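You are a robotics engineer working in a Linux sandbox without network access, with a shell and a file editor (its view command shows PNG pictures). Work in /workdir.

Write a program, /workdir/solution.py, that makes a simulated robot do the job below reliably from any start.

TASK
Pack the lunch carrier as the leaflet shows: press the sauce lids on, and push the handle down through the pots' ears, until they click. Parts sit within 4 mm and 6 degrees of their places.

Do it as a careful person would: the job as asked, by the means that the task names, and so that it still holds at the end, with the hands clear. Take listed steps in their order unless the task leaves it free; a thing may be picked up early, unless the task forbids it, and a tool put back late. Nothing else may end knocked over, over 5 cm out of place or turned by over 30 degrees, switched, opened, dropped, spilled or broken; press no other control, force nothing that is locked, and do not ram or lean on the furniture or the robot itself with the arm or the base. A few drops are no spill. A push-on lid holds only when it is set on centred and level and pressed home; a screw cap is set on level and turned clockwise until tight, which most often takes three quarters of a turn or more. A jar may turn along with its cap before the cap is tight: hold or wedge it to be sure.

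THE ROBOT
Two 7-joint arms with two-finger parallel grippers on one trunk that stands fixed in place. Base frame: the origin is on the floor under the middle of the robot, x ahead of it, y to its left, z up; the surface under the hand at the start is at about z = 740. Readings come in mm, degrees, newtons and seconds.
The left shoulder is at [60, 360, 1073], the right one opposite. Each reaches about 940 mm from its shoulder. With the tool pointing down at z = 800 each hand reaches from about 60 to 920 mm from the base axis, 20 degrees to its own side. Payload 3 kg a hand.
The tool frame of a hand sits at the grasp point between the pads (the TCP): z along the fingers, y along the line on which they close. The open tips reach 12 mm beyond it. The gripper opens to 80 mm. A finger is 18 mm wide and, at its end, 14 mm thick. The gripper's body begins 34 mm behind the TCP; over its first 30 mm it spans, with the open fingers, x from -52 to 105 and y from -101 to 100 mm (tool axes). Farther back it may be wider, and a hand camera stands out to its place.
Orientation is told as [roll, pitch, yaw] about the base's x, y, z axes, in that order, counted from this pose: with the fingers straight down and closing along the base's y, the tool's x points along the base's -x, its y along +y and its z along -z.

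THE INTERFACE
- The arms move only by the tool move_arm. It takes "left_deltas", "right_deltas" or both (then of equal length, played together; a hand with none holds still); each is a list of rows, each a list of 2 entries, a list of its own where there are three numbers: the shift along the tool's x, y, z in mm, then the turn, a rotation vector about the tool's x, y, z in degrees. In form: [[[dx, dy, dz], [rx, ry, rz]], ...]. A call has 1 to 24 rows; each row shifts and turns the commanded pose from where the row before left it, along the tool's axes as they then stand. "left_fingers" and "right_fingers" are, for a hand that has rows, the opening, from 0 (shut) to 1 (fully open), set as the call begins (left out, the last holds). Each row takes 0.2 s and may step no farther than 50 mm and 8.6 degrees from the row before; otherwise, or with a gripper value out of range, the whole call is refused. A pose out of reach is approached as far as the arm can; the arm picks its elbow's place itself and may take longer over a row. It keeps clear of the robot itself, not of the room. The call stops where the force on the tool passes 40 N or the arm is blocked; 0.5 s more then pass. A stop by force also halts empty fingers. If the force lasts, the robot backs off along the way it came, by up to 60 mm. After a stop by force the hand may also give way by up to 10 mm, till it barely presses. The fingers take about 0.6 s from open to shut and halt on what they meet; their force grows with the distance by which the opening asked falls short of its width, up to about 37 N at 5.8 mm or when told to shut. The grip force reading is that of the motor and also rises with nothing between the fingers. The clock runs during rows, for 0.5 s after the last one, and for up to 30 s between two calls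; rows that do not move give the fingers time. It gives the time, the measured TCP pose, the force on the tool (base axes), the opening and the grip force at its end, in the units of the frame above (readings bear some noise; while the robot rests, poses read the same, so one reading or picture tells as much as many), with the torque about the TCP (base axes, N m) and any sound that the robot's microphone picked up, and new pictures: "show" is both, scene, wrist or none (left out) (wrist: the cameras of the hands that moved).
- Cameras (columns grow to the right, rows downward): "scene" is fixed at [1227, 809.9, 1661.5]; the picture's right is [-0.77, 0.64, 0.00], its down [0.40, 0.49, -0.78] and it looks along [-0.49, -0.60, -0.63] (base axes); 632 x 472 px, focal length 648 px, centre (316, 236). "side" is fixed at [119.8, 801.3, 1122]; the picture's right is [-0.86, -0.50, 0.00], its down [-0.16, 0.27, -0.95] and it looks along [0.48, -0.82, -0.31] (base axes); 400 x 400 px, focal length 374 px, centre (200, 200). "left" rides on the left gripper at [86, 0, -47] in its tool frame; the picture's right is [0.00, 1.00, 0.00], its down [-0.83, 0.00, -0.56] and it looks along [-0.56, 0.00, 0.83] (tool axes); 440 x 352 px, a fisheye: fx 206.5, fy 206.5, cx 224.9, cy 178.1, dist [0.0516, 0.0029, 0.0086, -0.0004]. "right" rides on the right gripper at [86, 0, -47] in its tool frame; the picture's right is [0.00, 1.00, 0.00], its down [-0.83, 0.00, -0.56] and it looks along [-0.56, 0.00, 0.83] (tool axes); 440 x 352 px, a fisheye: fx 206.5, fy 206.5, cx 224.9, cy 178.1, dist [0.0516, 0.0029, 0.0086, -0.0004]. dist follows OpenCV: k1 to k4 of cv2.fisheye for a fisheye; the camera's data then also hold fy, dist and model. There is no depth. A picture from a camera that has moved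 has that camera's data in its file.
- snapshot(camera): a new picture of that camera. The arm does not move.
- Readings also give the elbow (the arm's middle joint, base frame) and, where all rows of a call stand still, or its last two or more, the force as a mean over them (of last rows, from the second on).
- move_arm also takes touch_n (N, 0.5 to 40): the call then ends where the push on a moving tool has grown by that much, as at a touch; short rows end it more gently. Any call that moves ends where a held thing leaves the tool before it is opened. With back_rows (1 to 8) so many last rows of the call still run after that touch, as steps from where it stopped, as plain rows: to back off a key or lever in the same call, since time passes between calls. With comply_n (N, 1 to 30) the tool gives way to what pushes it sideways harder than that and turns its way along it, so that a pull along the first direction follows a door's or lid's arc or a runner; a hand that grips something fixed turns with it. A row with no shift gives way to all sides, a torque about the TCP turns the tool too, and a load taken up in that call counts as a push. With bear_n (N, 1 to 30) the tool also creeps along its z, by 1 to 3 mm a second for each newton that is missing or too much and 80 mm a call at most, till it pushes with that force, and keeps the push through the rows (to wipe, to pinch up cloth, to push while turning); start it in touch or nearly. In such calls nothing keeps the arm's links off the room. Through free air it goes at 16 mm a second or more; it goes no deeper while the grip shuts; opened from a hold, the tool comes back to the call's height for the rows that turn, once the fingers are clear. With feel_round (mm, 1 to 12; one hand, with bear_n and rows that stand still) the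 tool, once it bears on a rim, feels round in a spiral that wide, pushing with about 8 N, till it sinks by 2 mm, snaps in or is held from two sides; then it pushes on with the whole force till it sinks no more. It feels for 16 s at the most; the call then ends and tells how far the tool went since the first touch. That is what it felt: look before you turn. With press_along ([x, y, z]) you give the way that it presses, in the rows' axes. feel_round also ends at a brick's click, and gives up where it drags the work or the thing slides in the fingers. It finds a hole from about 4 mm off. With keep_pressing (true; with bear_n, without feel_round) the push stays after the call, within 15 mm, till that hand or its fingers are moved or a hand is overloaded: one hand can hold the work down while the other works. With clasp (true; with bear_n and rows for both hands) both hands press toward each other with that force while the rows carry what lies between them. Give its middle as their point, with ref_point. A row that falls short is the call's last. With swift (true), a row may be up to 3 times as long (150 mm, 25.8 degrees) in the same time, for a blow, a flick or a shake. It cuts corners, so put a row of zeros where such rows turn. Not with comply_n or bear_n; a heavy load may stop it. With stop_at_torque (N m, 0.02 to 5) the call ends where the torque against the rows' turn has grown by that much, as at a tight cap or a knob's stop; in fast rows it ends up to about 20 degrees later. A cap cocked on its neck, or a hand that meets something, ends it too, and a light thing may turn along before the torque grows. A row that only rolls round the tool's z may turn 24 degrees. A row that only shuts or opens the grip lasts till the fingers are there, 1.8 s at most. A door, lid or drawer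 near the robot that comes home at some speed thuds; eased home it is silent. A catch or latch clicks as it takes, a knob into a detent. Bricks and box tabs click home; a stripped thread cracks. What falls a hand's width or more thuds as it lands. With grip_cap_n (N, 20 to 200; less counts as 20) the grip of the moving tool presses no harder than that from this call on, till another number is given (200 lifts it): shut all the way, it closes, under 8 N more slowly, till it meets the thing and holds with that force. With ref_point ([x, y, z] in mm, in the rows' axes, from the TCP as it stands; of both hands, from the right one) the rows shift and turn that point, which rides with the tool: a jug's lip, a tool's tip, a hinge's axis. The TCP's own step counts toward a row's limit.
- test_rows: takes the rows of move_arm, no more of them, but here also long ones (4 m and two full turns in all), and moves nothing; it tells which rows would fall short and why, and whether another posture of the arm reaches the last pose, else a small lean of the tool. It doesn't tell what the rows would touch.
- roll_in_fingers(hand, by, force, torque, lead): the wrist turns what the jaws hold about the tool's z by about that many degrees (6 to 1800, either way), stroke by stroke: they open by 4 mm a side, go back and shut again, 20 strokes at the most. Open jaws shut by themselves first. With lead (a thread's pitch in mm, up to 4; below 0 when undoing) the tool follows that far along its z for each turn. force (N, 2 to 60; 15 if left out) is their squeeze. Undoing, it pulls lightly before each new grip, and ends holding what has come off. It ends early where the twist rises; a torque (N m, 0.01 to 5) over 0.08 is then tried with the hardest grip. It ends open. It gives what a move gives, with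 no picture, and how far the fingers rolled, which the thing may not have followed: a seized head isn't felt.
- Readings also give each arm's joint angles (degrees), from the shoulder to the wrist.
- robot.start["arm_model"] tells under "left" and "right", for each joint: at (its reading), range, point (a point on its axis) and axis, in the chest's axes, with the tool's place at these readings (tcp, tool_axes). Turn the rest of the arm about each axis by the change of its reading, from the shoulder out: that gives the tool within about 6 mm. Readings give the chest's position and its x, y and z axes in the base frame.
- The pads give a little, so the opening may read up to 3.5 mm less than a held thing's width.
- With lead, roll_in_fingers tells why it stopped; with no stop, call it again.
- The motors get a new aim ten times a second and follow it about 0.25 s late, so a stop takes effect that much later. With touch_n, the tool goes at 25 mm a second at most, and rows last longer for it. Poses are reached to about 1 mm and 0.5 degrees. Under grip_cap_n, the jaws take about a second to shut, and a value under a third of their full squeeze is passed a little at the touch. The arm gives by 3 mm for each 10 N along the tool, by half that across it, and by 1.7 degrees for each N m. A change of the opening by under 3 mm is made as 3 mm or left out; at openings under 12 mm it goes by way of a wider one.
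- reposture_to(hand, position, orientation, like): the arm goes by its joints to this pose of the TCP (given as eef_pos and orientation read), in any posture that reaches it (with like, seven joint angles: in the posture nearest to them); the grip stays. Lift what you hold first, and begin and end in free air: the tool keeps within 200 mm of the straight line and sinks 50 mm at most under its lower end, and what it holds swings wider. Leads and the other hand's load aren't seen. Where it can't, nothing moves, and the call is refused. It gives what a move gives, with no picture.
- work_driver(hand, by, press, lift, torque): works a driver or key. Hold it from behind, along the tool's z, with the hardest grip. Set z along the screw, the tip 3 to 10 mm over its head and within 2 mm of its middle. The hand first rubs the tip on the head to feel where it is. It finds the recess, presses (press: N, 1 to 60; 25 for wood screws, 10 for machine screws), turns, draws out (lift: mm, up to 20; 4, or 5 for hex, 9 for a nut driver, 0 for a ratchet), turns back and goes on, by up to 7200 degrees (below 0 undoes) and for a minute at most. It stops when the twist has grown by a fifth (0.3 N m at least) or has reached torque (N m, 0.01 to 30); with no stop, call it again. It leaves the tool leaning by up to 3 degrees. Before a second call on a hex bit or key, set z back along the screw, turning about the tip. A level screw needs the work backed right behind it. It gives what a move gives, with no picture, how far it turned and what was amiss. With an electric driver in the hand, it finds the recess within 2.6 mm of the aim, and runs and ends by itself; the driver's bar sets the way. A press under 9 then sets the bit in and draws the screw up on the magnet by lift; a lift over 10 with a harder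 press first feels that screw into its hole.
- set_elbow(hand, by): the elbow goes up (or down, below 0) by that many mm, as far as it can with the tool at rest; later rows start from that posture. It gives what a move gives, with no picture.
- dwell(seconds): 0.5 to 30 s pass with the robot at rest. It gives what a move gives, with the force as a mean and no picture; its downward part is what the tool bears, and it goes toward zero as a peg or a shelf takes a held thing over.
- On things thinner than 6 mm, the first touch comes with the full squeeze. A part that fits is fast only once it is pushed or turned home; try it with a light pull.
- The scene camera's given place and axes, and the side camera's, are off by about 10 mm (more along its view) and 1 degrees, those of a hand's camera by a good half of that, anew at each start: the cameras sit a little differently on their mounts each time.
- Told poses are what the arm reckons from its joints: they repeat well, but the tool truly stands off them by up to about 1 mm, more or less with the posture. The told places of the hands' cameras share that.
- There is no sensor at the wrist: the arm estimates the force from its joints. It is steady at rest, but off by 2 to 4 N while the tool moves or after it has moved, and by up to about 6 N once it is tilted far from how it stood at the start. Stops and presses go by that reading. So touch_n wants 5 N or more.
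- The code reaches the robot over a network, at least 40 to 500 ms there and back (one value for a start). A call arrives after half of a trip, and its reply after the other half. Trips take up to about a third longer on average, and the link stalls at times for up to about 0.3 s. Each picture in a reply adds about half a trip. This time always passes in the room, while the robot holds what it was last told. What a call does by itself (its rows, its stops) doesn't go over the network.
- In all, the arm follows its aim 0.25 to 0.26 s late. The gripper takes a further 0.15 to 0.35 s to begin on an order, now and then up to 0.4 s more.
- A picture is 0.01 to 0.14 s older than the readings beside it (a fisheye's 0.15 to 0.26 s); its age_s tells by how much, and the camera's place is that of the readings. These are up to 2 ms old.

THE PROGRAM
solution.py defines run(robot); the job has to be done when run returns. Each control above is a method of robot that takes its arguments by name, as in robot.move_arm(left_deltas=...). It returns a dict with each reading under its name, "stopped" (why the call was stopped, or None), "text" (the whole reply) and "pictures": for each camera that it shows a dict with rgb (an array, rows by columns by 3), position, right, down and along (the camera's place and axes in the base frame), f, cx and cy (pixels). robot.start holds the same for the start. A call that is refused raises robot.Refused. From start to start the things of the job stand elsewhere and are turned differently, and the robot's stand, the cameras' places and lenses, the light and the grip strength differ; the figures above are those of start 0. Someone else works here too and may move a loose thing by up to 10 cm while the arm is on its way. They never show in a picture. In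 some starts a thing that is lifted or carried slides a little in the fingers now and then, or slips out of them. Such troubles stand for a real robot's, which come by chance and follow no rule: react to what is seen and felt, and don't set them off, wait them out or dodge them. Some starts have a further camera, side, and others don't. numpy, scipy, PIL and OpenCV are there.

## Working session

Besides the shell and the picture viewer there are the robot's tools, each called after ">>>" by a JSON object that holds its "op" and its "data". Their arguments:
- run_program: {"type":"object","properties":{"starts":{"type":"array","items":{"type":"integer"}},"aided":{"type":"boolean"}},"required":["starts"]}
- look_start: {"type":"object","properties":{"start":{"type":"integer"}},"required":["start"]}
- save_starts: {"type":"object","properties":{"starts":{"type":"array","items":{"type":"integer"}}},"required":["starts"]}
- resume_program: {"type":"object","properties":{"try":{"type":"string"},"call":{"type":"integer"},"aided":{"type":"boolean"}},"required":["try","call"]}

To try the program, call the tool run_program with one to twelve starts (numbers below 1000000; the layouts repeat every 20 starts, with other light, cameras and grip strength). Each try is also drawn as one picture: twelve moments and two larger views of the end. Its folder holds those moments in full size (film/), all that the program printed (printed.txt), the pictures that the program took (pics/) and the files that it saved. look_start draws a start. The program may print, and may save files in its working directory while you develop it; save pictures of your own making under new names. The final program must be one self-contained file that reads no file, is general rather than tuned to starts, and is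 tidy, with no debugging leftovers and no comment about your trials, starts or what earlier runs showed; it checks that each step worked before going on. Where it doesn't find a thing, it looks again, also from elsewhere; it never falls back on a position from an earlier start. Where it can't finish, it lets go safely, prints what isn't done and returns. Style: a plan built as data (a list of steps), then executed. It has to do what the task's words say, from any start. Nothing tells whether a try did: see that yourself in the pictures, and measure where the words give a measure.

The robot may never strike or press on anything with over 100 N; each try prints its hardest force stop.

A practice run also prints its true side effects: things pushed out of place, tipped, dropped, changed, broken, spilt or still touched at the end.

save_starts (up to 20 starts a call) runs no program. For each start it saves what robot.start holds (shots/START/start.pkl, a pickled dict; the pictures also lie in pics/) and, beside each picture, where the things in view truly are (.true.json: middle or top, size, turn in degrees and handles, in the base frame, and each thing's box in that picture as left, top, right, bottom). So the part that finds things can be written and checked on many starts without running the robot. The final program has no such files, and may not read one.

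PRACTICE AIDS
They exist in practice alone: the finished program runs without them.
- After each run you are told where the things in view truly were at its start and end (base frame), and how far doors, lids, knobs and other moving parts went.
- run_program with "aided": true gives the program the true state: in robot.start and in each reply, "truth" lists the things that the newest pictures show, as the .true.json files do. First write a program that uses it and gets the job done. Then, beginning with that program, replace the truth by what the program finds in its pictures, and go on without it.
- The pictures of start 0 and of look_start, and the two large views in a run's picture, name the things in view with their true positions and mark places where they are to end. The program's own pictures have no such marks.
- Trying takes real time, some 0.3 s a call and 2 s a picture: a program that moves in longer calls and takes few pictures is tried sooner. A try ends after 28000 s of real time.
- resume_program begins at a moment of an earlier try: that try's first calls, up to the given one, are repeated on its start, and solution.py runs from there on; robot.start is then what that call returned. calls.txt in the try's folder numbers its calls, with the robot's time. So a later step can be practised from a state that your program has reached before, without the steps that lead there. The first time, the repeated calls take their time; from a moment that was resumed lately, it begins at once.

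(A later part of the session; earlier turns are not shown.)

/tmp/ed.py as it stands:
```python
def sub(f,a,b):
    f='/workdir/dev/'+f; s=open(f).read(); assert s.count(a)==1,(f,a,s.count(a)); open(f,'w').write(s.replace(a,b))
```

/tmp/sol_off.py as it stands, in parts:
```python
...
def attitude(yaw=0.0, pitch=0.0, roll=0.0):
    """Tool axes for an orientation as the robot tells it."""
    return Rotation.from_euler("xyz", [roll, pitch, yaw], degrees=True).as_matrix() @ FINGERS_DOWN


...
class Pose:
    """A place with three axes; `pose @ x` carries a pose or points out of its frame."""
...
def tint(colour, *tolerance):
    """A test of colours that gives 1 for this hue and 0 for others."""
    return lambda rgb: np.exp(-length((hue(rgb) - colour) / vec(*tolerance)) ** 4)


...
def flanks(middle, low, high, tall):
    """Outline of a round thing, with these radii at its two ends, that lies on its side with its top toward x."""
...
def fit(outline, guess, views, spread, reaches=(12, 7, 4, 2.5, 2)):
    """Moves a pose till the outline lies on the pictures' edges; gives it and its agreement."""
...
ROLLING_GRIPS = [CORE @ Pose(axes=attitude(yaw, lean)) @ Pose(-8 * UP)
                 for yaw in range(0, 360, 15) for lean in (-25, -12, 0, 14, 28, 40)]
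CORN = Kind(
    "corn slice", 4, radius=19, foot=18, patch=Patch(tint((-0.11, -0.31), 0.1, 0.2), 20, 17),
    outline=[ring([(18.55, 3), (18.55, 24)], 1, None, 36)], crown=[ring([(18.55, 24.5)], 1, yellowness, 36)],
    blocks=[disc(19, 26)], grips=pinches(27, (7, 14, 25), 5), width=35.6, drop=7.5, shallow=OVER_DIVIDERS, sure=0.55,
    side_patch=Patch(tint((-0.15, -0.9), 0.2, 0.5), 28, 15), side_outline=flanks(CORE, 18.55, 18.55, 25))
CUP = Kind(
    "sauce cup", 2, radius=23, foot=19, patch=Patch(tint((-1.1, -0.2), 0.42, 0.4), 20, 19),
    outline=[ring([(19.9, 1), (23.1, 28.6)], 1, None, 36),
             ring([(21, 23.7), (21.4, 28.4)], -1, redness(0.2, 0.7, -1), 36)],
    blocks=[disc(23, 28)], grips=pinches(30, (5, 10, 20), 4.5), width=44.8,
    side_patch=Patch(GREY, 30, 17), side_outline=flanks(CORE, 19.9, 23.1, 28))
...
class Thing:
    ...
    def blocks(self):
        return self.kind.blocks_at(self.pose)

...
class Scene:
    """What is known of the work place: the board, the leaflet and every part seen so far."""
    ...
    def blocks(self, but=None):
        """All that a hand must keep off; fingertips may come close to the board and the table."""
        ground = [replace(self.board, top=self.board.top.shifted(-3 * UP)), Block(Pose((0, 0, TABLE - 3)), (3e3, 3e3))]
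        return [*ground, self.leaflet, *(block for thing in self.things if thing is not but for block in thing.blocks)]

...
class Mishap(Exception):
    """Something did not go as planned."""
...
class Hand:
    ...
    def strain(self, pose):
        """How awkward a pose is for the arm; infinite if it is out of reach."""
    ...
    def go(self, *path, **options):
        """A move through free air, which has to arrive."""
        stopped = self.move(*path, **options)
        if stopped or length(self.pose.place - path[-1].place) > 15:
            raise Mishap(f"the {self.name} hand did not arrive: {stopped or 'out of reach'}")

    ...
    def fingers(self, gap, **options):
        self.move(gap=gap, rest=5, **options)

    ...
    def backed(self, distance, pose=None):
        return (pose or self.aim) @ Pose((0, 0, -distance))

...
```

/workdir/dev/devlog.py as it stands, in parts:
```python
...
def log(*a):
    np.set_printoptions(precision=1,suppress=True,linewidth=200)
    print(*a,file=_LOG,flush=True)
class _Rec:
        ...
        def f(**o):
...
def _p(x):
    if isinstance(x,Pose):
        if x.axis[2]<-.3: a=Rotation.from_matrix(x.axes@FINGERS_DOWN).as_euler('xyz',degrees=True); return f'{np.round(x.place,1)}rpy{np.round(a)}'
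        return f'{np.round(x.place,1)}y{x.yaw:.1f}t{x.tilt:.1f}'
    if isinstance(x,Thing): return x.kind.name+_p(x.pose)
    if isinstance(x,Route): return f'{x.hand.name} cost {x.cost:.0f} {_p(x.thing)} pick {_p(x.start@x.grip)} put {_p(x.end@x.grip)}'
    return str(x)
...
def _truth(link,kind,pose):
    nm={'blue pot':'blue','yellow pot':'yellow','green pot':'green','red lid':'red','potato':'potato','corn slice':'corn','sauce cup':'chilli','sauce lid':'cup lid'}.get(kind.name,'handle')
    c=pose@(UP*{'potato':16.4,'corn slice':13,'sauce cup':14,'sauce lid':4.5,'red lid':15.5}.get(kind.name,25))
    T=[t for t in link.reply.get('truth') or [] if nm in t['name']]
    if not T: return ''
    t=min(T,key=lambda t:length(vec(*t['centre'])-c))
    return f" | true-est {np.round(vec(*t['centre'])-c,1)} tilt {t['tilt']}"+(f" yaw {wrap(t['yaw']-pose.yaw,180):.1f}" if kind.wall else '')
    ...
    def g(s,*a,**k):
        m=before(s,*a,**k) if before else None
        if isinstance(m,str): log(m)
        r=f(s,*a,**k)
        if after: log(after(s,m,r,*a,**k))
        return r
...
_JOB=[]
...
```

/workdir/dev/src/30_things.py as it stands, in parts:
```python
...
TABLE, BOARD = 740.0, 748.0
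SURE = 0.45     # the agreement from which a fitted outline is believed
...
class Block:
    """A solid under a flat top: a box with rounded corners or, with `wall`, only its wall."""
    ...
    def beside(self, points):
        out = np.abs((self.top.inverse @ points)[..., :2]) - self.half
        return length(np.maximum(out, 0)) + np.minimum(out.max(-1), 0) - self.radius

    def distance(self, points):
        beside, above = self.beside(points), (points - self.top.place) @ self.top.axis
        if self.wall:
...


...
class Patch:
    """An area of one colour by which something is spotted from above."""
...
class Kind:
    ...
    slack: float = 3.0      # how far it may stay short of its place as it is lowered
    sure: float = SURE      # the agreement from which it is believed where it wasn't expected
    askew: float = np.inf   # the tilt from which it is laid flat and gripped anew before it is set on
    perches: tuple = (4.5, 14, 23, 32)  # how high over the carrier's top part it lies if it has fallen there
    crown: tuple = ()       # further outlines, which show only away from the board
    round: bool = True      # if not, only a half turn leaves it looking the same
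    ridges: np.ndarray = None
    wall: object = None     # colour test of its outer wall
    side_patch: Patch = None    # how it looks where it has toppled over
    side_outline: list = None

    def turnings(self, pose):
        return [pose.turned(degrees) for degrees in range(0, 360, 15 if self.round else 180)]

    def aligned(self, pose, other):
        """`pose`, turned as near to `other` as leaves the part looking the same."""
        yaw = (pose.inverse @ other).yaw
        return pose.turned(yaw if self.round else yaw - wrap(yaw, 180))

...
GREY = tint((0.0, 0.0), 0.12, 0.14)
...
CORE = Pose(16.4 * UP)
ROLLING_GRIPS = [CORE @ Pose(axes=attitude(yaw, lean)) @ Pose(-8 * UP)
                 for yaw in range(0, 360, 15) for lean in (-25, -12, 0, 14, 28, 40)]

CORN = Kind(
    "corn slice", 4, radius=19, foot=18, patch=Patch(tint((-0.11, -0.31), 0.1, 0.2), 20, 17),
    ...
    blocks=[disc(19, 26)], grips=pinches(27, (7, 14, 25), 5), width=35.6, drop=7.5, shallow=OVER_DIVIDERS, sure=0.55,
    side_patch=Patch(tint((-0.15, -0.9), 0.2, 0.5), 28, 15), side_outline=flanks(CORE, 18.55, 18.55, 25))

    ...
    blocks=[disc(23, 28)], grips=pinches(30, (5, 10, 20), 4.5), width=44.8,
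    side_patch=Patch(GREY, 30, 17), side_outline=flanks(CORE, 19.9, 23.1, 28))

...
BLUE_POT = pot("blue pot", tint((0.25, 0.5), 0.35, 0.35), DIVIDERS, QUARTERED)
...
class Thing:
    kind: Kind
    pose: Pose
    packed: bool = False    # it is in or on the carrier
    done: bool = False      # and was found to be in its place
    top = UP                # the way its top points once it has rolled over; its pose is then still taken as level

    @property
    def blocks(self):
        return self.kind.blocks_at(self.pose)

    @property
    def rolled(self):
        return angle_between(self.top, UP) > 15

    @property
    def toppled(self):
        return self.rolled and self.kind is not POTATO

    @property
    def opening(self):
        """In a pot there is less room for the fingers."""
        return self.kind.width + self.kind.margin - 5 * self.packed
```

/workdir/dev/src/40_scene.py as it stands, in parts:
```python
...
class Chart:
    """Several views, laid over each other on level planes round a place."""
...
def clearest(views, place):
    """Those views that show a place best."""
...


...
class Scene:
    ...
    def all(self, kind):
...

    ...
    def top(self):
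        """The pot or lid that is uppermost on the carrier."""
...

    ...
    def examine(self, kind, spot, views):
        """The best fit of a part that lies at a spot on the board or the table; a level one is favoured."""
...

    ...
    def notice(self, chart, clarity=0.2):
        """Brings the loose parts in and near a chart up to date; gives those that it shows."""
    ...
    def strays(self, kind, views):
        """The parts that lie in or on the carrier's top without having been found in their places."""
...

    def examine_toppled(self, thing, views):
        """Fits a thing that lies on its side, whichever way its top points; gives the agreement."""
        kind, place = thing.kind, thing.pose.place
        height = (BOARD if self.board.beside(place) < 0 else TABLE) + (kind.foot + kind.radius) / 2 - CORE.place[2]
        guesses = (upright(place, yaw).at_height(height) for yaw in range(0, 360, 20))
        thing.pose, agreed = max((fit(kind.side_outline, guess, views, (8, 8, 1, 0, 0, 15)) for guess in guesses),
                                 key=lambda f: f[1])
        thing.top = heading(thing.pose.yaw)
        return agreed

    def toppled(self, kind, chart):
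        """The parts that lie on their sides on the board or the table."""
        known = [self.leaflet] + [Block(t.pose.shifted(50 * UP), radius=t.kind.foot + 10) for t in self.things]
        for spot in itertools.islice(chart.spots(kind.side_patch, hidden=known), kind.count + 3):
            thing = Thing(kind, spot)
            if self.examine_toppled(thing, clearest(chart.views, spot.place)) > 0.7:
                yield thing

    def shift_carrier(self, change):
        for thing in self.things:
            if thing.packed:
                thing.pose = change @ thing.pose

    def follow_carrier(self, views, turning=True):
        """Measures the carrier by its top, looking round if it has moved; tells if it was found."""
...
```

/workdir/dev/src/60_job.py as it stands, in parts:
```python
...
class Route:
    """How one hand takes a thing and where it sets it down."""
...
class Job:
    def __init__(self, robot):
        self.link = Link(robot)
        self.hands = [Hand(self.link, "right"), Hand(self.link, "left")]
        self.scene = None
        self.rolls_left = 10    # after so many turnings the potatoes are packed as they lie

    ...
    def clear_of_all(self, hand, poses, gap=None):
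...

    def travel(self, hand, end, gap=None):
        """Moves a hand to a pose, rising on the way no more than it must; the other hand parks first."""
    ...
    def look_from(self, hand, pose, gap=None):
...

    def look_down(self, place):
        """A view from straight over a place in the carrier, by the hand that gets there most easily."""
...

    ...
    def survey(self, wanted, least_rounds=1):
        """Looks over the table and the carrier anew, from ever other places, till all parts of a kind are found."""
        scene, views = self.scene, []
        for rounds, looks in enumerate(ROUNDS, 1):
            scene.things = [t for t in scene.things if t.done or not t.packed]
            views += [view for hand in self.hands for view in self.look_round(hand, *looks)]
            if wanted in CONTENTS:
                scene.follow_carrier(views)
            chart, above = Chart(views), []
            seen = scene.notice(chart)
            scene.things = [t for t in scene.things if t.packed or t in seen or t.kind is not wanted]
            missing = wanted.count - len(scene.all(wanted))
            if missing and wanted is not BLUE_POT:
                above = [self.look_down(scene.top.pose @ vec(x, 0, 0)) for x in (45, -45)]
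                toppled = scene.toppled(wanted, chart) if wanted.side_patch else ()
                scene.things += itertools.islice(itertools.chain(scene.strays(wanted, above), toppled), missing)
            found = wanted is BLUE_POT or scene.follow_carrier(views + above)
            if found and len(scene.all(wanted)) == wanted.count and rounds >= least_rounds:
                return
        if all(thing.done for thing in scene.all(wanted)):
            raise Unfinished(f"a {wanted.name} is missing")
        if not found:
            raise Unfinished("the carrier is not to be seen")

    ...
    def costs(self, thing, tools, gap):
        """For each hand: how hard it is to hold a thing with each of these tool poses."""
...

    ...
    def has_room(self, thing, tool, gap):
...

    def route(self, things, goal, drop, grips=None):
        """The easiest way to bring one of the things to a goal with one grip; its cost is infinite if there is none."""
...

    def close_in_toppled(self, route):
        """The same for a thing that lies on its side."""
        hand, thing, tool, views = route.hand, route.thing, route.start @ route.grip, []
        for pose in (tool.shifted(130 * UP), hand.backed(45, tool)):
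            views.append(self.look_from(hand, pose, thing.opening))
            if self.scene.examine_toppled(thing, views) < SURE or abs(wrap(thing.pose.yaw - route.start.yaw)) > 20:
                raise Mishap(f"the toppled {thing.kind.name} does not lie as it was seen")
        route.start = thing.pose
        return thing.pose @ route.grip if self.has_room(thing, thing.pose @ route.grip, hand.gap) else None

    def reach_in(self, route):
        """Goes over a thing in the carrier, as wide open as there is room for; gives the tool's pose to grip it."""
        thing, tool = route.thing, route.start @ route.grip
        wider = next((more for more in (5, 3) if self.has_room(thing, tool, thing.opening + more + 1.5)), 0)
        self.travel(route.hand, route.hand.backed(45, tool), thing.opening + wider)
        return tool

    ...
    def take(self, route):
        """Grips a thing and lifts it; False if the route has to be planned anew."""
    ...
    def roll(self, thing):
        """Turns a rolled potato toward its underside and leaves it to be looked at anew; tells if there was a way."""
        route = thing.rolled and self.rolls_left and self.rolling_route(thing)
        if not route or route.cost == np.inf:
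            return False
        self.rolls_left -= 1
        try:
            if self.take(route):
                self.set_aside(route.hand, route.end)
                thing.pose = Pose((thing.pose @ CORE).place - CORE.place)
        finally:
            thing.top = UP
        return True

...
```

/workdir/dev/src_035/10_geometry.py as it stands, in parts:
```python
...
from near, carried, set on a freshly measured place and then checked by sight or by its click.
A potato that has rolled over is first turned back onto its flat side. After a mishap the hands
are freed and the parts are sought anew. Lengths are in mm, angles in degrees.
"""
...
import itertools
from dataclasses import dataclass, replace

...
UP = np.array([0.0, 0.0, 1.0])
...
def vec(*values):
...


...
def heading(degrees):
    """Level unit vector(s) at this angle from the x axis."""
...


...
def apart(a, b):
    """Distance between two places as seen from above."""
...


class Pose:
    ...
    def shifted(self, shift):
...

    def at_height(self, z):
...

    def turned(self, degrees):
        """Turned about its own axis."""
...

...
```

View /workdir/v/top.png

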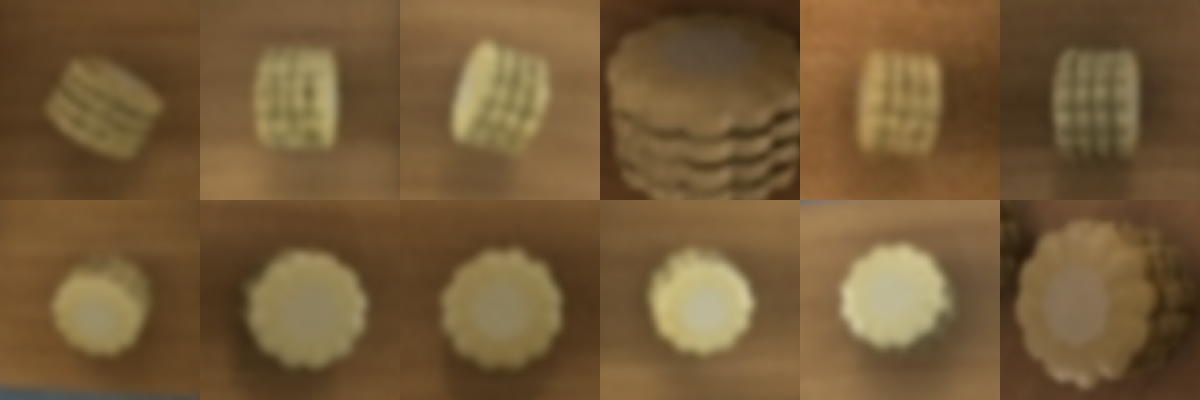

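```bash
cd /workdir/dev; cat > /tmp/e3.py <<'EOF'
import sys,re; sys.path.insert(0,'/tmp')
from ed import sub
s=open('/workdir/dev/src/40_scene.py').read()
a=s[s.index('    def examine_toppled'):s.index('    def shift_carrier')]
sub('src/40_scene.py',a,'''    def toppled(self, kind, chart):
        """The parts that lie on their sides on the board or the table."""
        others = [Block(thing.pose.shifted(50 * UP), radius=thing.kind.foot + 10)
                  for thing in self.things if thing.packed or thing.kind is not kind]
        spots = chart.spots(kind.side_patch or kind.patch, hidden=[self.leaflet, *others])
        for spot in itertools.islice(spots, kind.count + 3):
            views, floor = clearest(chart.views, spot.place), BOARD if self.board.beside(spot.place) < 0 else TABLE
            spot = spot.at_height(floor + (kind.foot + kind.radius) / 2 - CORE.place[2])
            fits = (fit(kind.side_outline, spot.turned(yaw), views, ON_SIDE_PLAY) for yaw in range(0, 360, 20))
            pose, agreed = max(fits, key=lambda f: f[1])
            if agreed > max(0.7, self.examine(kind, spot, views)[1] + 0.08) and self.leaflet.distance(pose.place) > 0:
                yield Thing(kind, pose, top=heading(pose.yaw))

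''')
sub('src/30_things.py','''    top = UP                # the way its top points once it has rolled over; its pose is then still taken as level
''','''    top: np.ndarray = field(default_factory=UP.copy)    # shows if it has rolled over; its pose is then taken as level
''')
sub('src/10_geometry.py','dataclass, replace','dataclass, field, replace')
sub('src/30_things.py','''    side_patch=Patch(tint((-0.15, -0.9), 0.2, 0.5), 28, 15), side_outline''','''    side_outline''')
sub('src/30_things.py','''    side_patch: Patch = None    # how it looks where it has toppled over
    side_outline: list = None
''','''    side_outline: list = None   # its outline where it has toppled over
    side_patch: Patch = None    # and its colour then, if that is another
''')
sub('src/30_things.py','''    side_patch=Patch(GREY, 30, 17), side_outline=flanks(CORE, 19.9, 23.1, 28))''','''    side_outline=flanks(CORE, 19.9, 23.1, 28), side_patch=Patch(GREY, 30, 17))''')
sub('src/30_things.py','''for lean in (-25, -12, 0, 14, 28, 40)]
''','''for lean in (-25, -12, 0, 14, 28, 40)]
ON_SIDE_PLAY = (8, 8, 1, 0, 0, 15)
''')
sub('src/60_job.py','''            chart, above = Chart(views), []
            seen = scene.notice(chart)
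            scene.things = [t for t in scene.things if t.packed or t in seen or t.kind is not wanted]
            missing = wanted.count - len(scene.all(wanted))
            if missing and wanted is not BLUE_POT:
                above = [self.look_down(scene.top.pose @ vec(x, 0, 0)) for x in (45, -45)]
                toppled = scene.toppled(wanted, chart) if wanted.side_patch else ()
                scene.things += itertools.islice(itertools.chain(scene.strays(wanted, above), toppled), missing)
''','''            scene.take_stock(wanted, Chart(views))
            missing, above = wanted.count - len(scene.all(wanted)), []
            if missing and wanted is not BLUE_POT:
                above = [self.look_down(scene.top.pose @ vec(x, 0, 0)) for x in (45, -45)]
                scene.things += itertools.islice(scene.strays(wanted, above), missing)
''')
sub('src/40_scene.py','''    def shift_carrier(self, change):
''','''    def take_stock(self, kind, chart):
        """Keeps, of the loose parts of a kind, only those that a chart shows, standing or toppled."""
        seen = self.notice(chart)
        toppled = list(self.toppled(kind, chart)) if kind.side_outline else []
        standing = [t for t in seen if all(apart(t.pose.place, other.pose.place) > kind.radius for other in toppled)]
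        self.things = [t for t in self.things if t.packed or t in standing or t.kind is not kind]
        self.things += toppled[:kind.count - len(self.all(kind))]

    def shift_carrier(self, change):
''')
s=open('/workdir/dev/src/60_job.py').read()
a=s[s.index('    def close_in_toppled'):s.index('    def reach_in')]
sub('src/60_job.py',a,'''    def close_in_toppled(self, route):
        """The same for a thing that lies on its side."""
        hand, thing, views = route.hand, route.thing, []
        for back, up in ((0, 130), (40, 0)):
            views.append(self.look_from(hand, hand.backed(back, thing.pose @ route.grip).shifted(up * UP), thing.opening))
            thing.pose, agreed = fit(thing.kind.side_outline, thing.pose, views, ON_SIDE_PLAY)
            if agreed < SURE:
                raise Mishap(f"the toppled {thing.kind.name} is not where it was seen")
        tool = thing.pose @ route.grip
        return tool if self.has_room(thing, tool, hand.gap) else None

''')
sub('src/60_job.py','"""Turns a rolled potato toward its underside and leaves it to be looked at anew; tells if there was a way."""','"""Turns a rolled thing toward its underside and leaves it to be looked at anew; tells if there was a way."""')
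sub('src/60_job.py','after so many turnings the potatoes are packed as they lie','after so many turnings it stops trying to right what has rolled over')
sub('src/10_geometry.py','''A potato that has rolled over is first turned back onto its flat side. After a mishap the hands
are freed and the parts are sought anew. Lengths''','''Food or a cup that has rolled over is first turned back onto its underside. After a mishap the
hands are freed and the parts are sought anew. Lengths''')
EOF
python3 /tmp/e3.py; awk 'length>120{print FILENAME": "FNR}' src/*.py; for s in 1206 1211; do grep -B14 "fingers missed" ../runs/036_start$s/log.txt | sed 's/  */ /g' | cut -c1-200 | tail -9; done
```

```text
src/60_job.py: 227
 #168 l t411 n9 [480.5, 519.1, 1040.8] [0.0, -0.1, 0.0] F [-0.8, 1.1, 0.8] g 79.8 0.1
 #169 r t416 n18 {'fingers': 0.58} [546.6, -369.9, 901.8] [0.3, -25.1, 89.8] F [-1.7, -0.8, -0.6] g 46.9 0.0
 #170 r t417 n1 {'show': 'wrist'} [546.4, -369.8, 902.0] [0.2, -25.1, 89.8] F [-1.7, -0.3, -1.0] g 46.9 0.0
 #171 r t419 n6 [546.3, -387.9, 808.2] [0.2, -25.1, 89.8] F [-0.7, -0.5, 0.3] g 46.9 0.1
 #172 r t420 n1 {'show': 'wrist'} [546.0, -388.1, 808.0] [0.2, -25.1, 89.8] F [-0.4, -0.2, 0.2] g 46.9 0.1
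 #173 r t422 n6 {'touch_n': 10} [546.2, -379.3, 789.1] [0.2, -25.1, 89.8] F [-1.7, -1.1, 0.8] g 46.9 0.0
 #174 r t424 n7 {'touch_n': 7} [546.4, -371.1, 771.4] [0.2, -25.1, 89.8] F [-1.4, 1.0, 0.1] g 46.9 0.0
 #175 r t428 n5 {'grip_cap_n': 20.0, 'fingers': 0.0} [546.1, -371.0, 771.6] [0.2, -25.1, 89.8] F [-1.2, -0.2, -0.2] g 0.0 10.4
PRINT topple the fingers missed the corn slice
TAG take right cost 56 corn slice[ 488. -326.5 748. ]y-0.0t0.0 pick [ 490.5 -322. 770.5]rpy[ 0. 40. 60.] put [ 601.7 -541.9 771.7]rpy[ -0. -25. 15.]
 #185 r t496 n22 {'fingers': 0.58} [490.3, -322.0, 900.8] [0.0, 40.0, 59.9] F [1.6, 1.6, -0.3] g 46.9 0.1 J [-40 23 57 128 -43 81 -15]
 #186 r t497 n1 {'show': 'wrist'} [490.3, -322.0, 900.8] [0.0, 40.0, 59.8] F [1.7, 1.8, -0.3] g 46.9 0.0 J [-40 23 57 128 -43 81 -15]
 #187 r t499 n6 [503.2, -298.9, 801.4] [0.0, 40.1, 60.1] F [1.8, 0.8, -0.2] g 46.9 0.0 J [-28 40 47 122 -54 79 -5]
 #188 r t500 n1 {'show': 'wrist'} [503.2, -299.1, 801.6] [0.0, 40.0, 60.1] F [1.9, 0.7, -0.4] g 46.9 0.0 J [-29 40 47 122 -54 79 -5]
 #189 r t502 n6 {'touch_n': 10} [497.3, -310.3, 786.3] [0.0, 40.0, 60.1] F [0.2, 1.9, 0.3] g 46.9 0.0 J [-29 41 46 123 -55 77 -5]
 #190 r t505 n8 {'touch_n': 7} [491.0, -321.3, 771.5] [0.0, 40.0, 60.1] F [0.4, 2.7, 1.0] g 46.9 0.1 J [-29 42 44 124 -57 75 -4]
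 #191 r t508 n5 {'grip_cap_n': 20.0, 'fingers': 0.0} [490.2, -321.5, 771.3] [0.1, 40.0, 60.2] F [0.5, 0.5, -1.4] g 0.0 6.5 J [-29 42 44 124 -57 75 -4]
PRINT topple the fingers missed the corn slice
```

```bash
cd /workdir/dev; python3 - <<'EOF'
import sys; sys.path.insert(0,'/tmp')
from ed import sub
sub('src/60_job.py','''        for back, up in ((0, 130), (40, 0)):
            views.append(self.look_from(hand, hand.backed(back, thing.pose @ route.grip).shifted(up * UP), thing.opening))
''','''        for back, up in ((0, 130), (40, 0)):
            pose = hand.backed(back, thing.pose @ route.grip).shifted(up * UP)
            views.append(self.look_from(hand, pose, thing.opening))
''')
EOF
cat > topple.py <<'EOF'


import random as _rnd
_tp=Scene.toppled
def _toppled(s,kind,chart):
    for t in _tp(s,kind,chart):
        log(f'TOPPLED {_p(t)}'+_truth(_JOB[0].link,t.kind,t.pose)); yield t
Scene.toppled=_toppled
def _topple(job,thing):
    log('TAG topple',_p(thing)); sc=job.scene; kind=thing.kind
    start=Pose(thing.pose.place); picks=[g for g in ROLLING_GRIPS if abs(180-g.tilt-25)<1]
    c=job.costs(thing,[start@g for g in picks],thing.opening); hand=min(c,key=lambda h:c[h].min()); grip=picks[c[hand].argmin()]
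    if c[hand].min()==np.inf or not job.take(Route(0,hand,thing,grip,start,start,0)): return
    for k in range(3000):
        place=sc.top.pose.at_height(748).place+_rnd.uniform(100,135 if k<1500 else 250)*heading(_rnd.uniform(0,360))
        tool=Pose(place+45*UP,attitude(_rnd.uniform(0,360),50))
        if all(b.distance(place+10*UP)>30 for b in sc.blocks(thing)[2:]) and hand.strain(tool)<14 and hand.strain(tool.shifted(120*UP))<16 and job.clear_of_all(hand,[tool.shifted(z*UP) for z in (0,20,40,60,90,120)],75): break
    job.travel(hand,tool.shifted(120*UP)); hand.go(tool,step=15)
    hand.load=None; thing.pose=Pose(place)
    hand.fingers(60); hand.go(hand.aim.shifted(120*UP))
_po=Job.pack_one; _DONE=[]
def _pack(s,step):
    if step.kind in (CORN,CUP) and step.kind not in _DONE:
        _DONE.append(step.kind); _topple(s,_rnd.choice(s.scene.all(step.kind))); raise Mishap('INJECTED')
    return _po(s,step)
Job.pack_one=_pack
EOF
./mk.sh devlog.py topple.py
```

```text
(no output)
```

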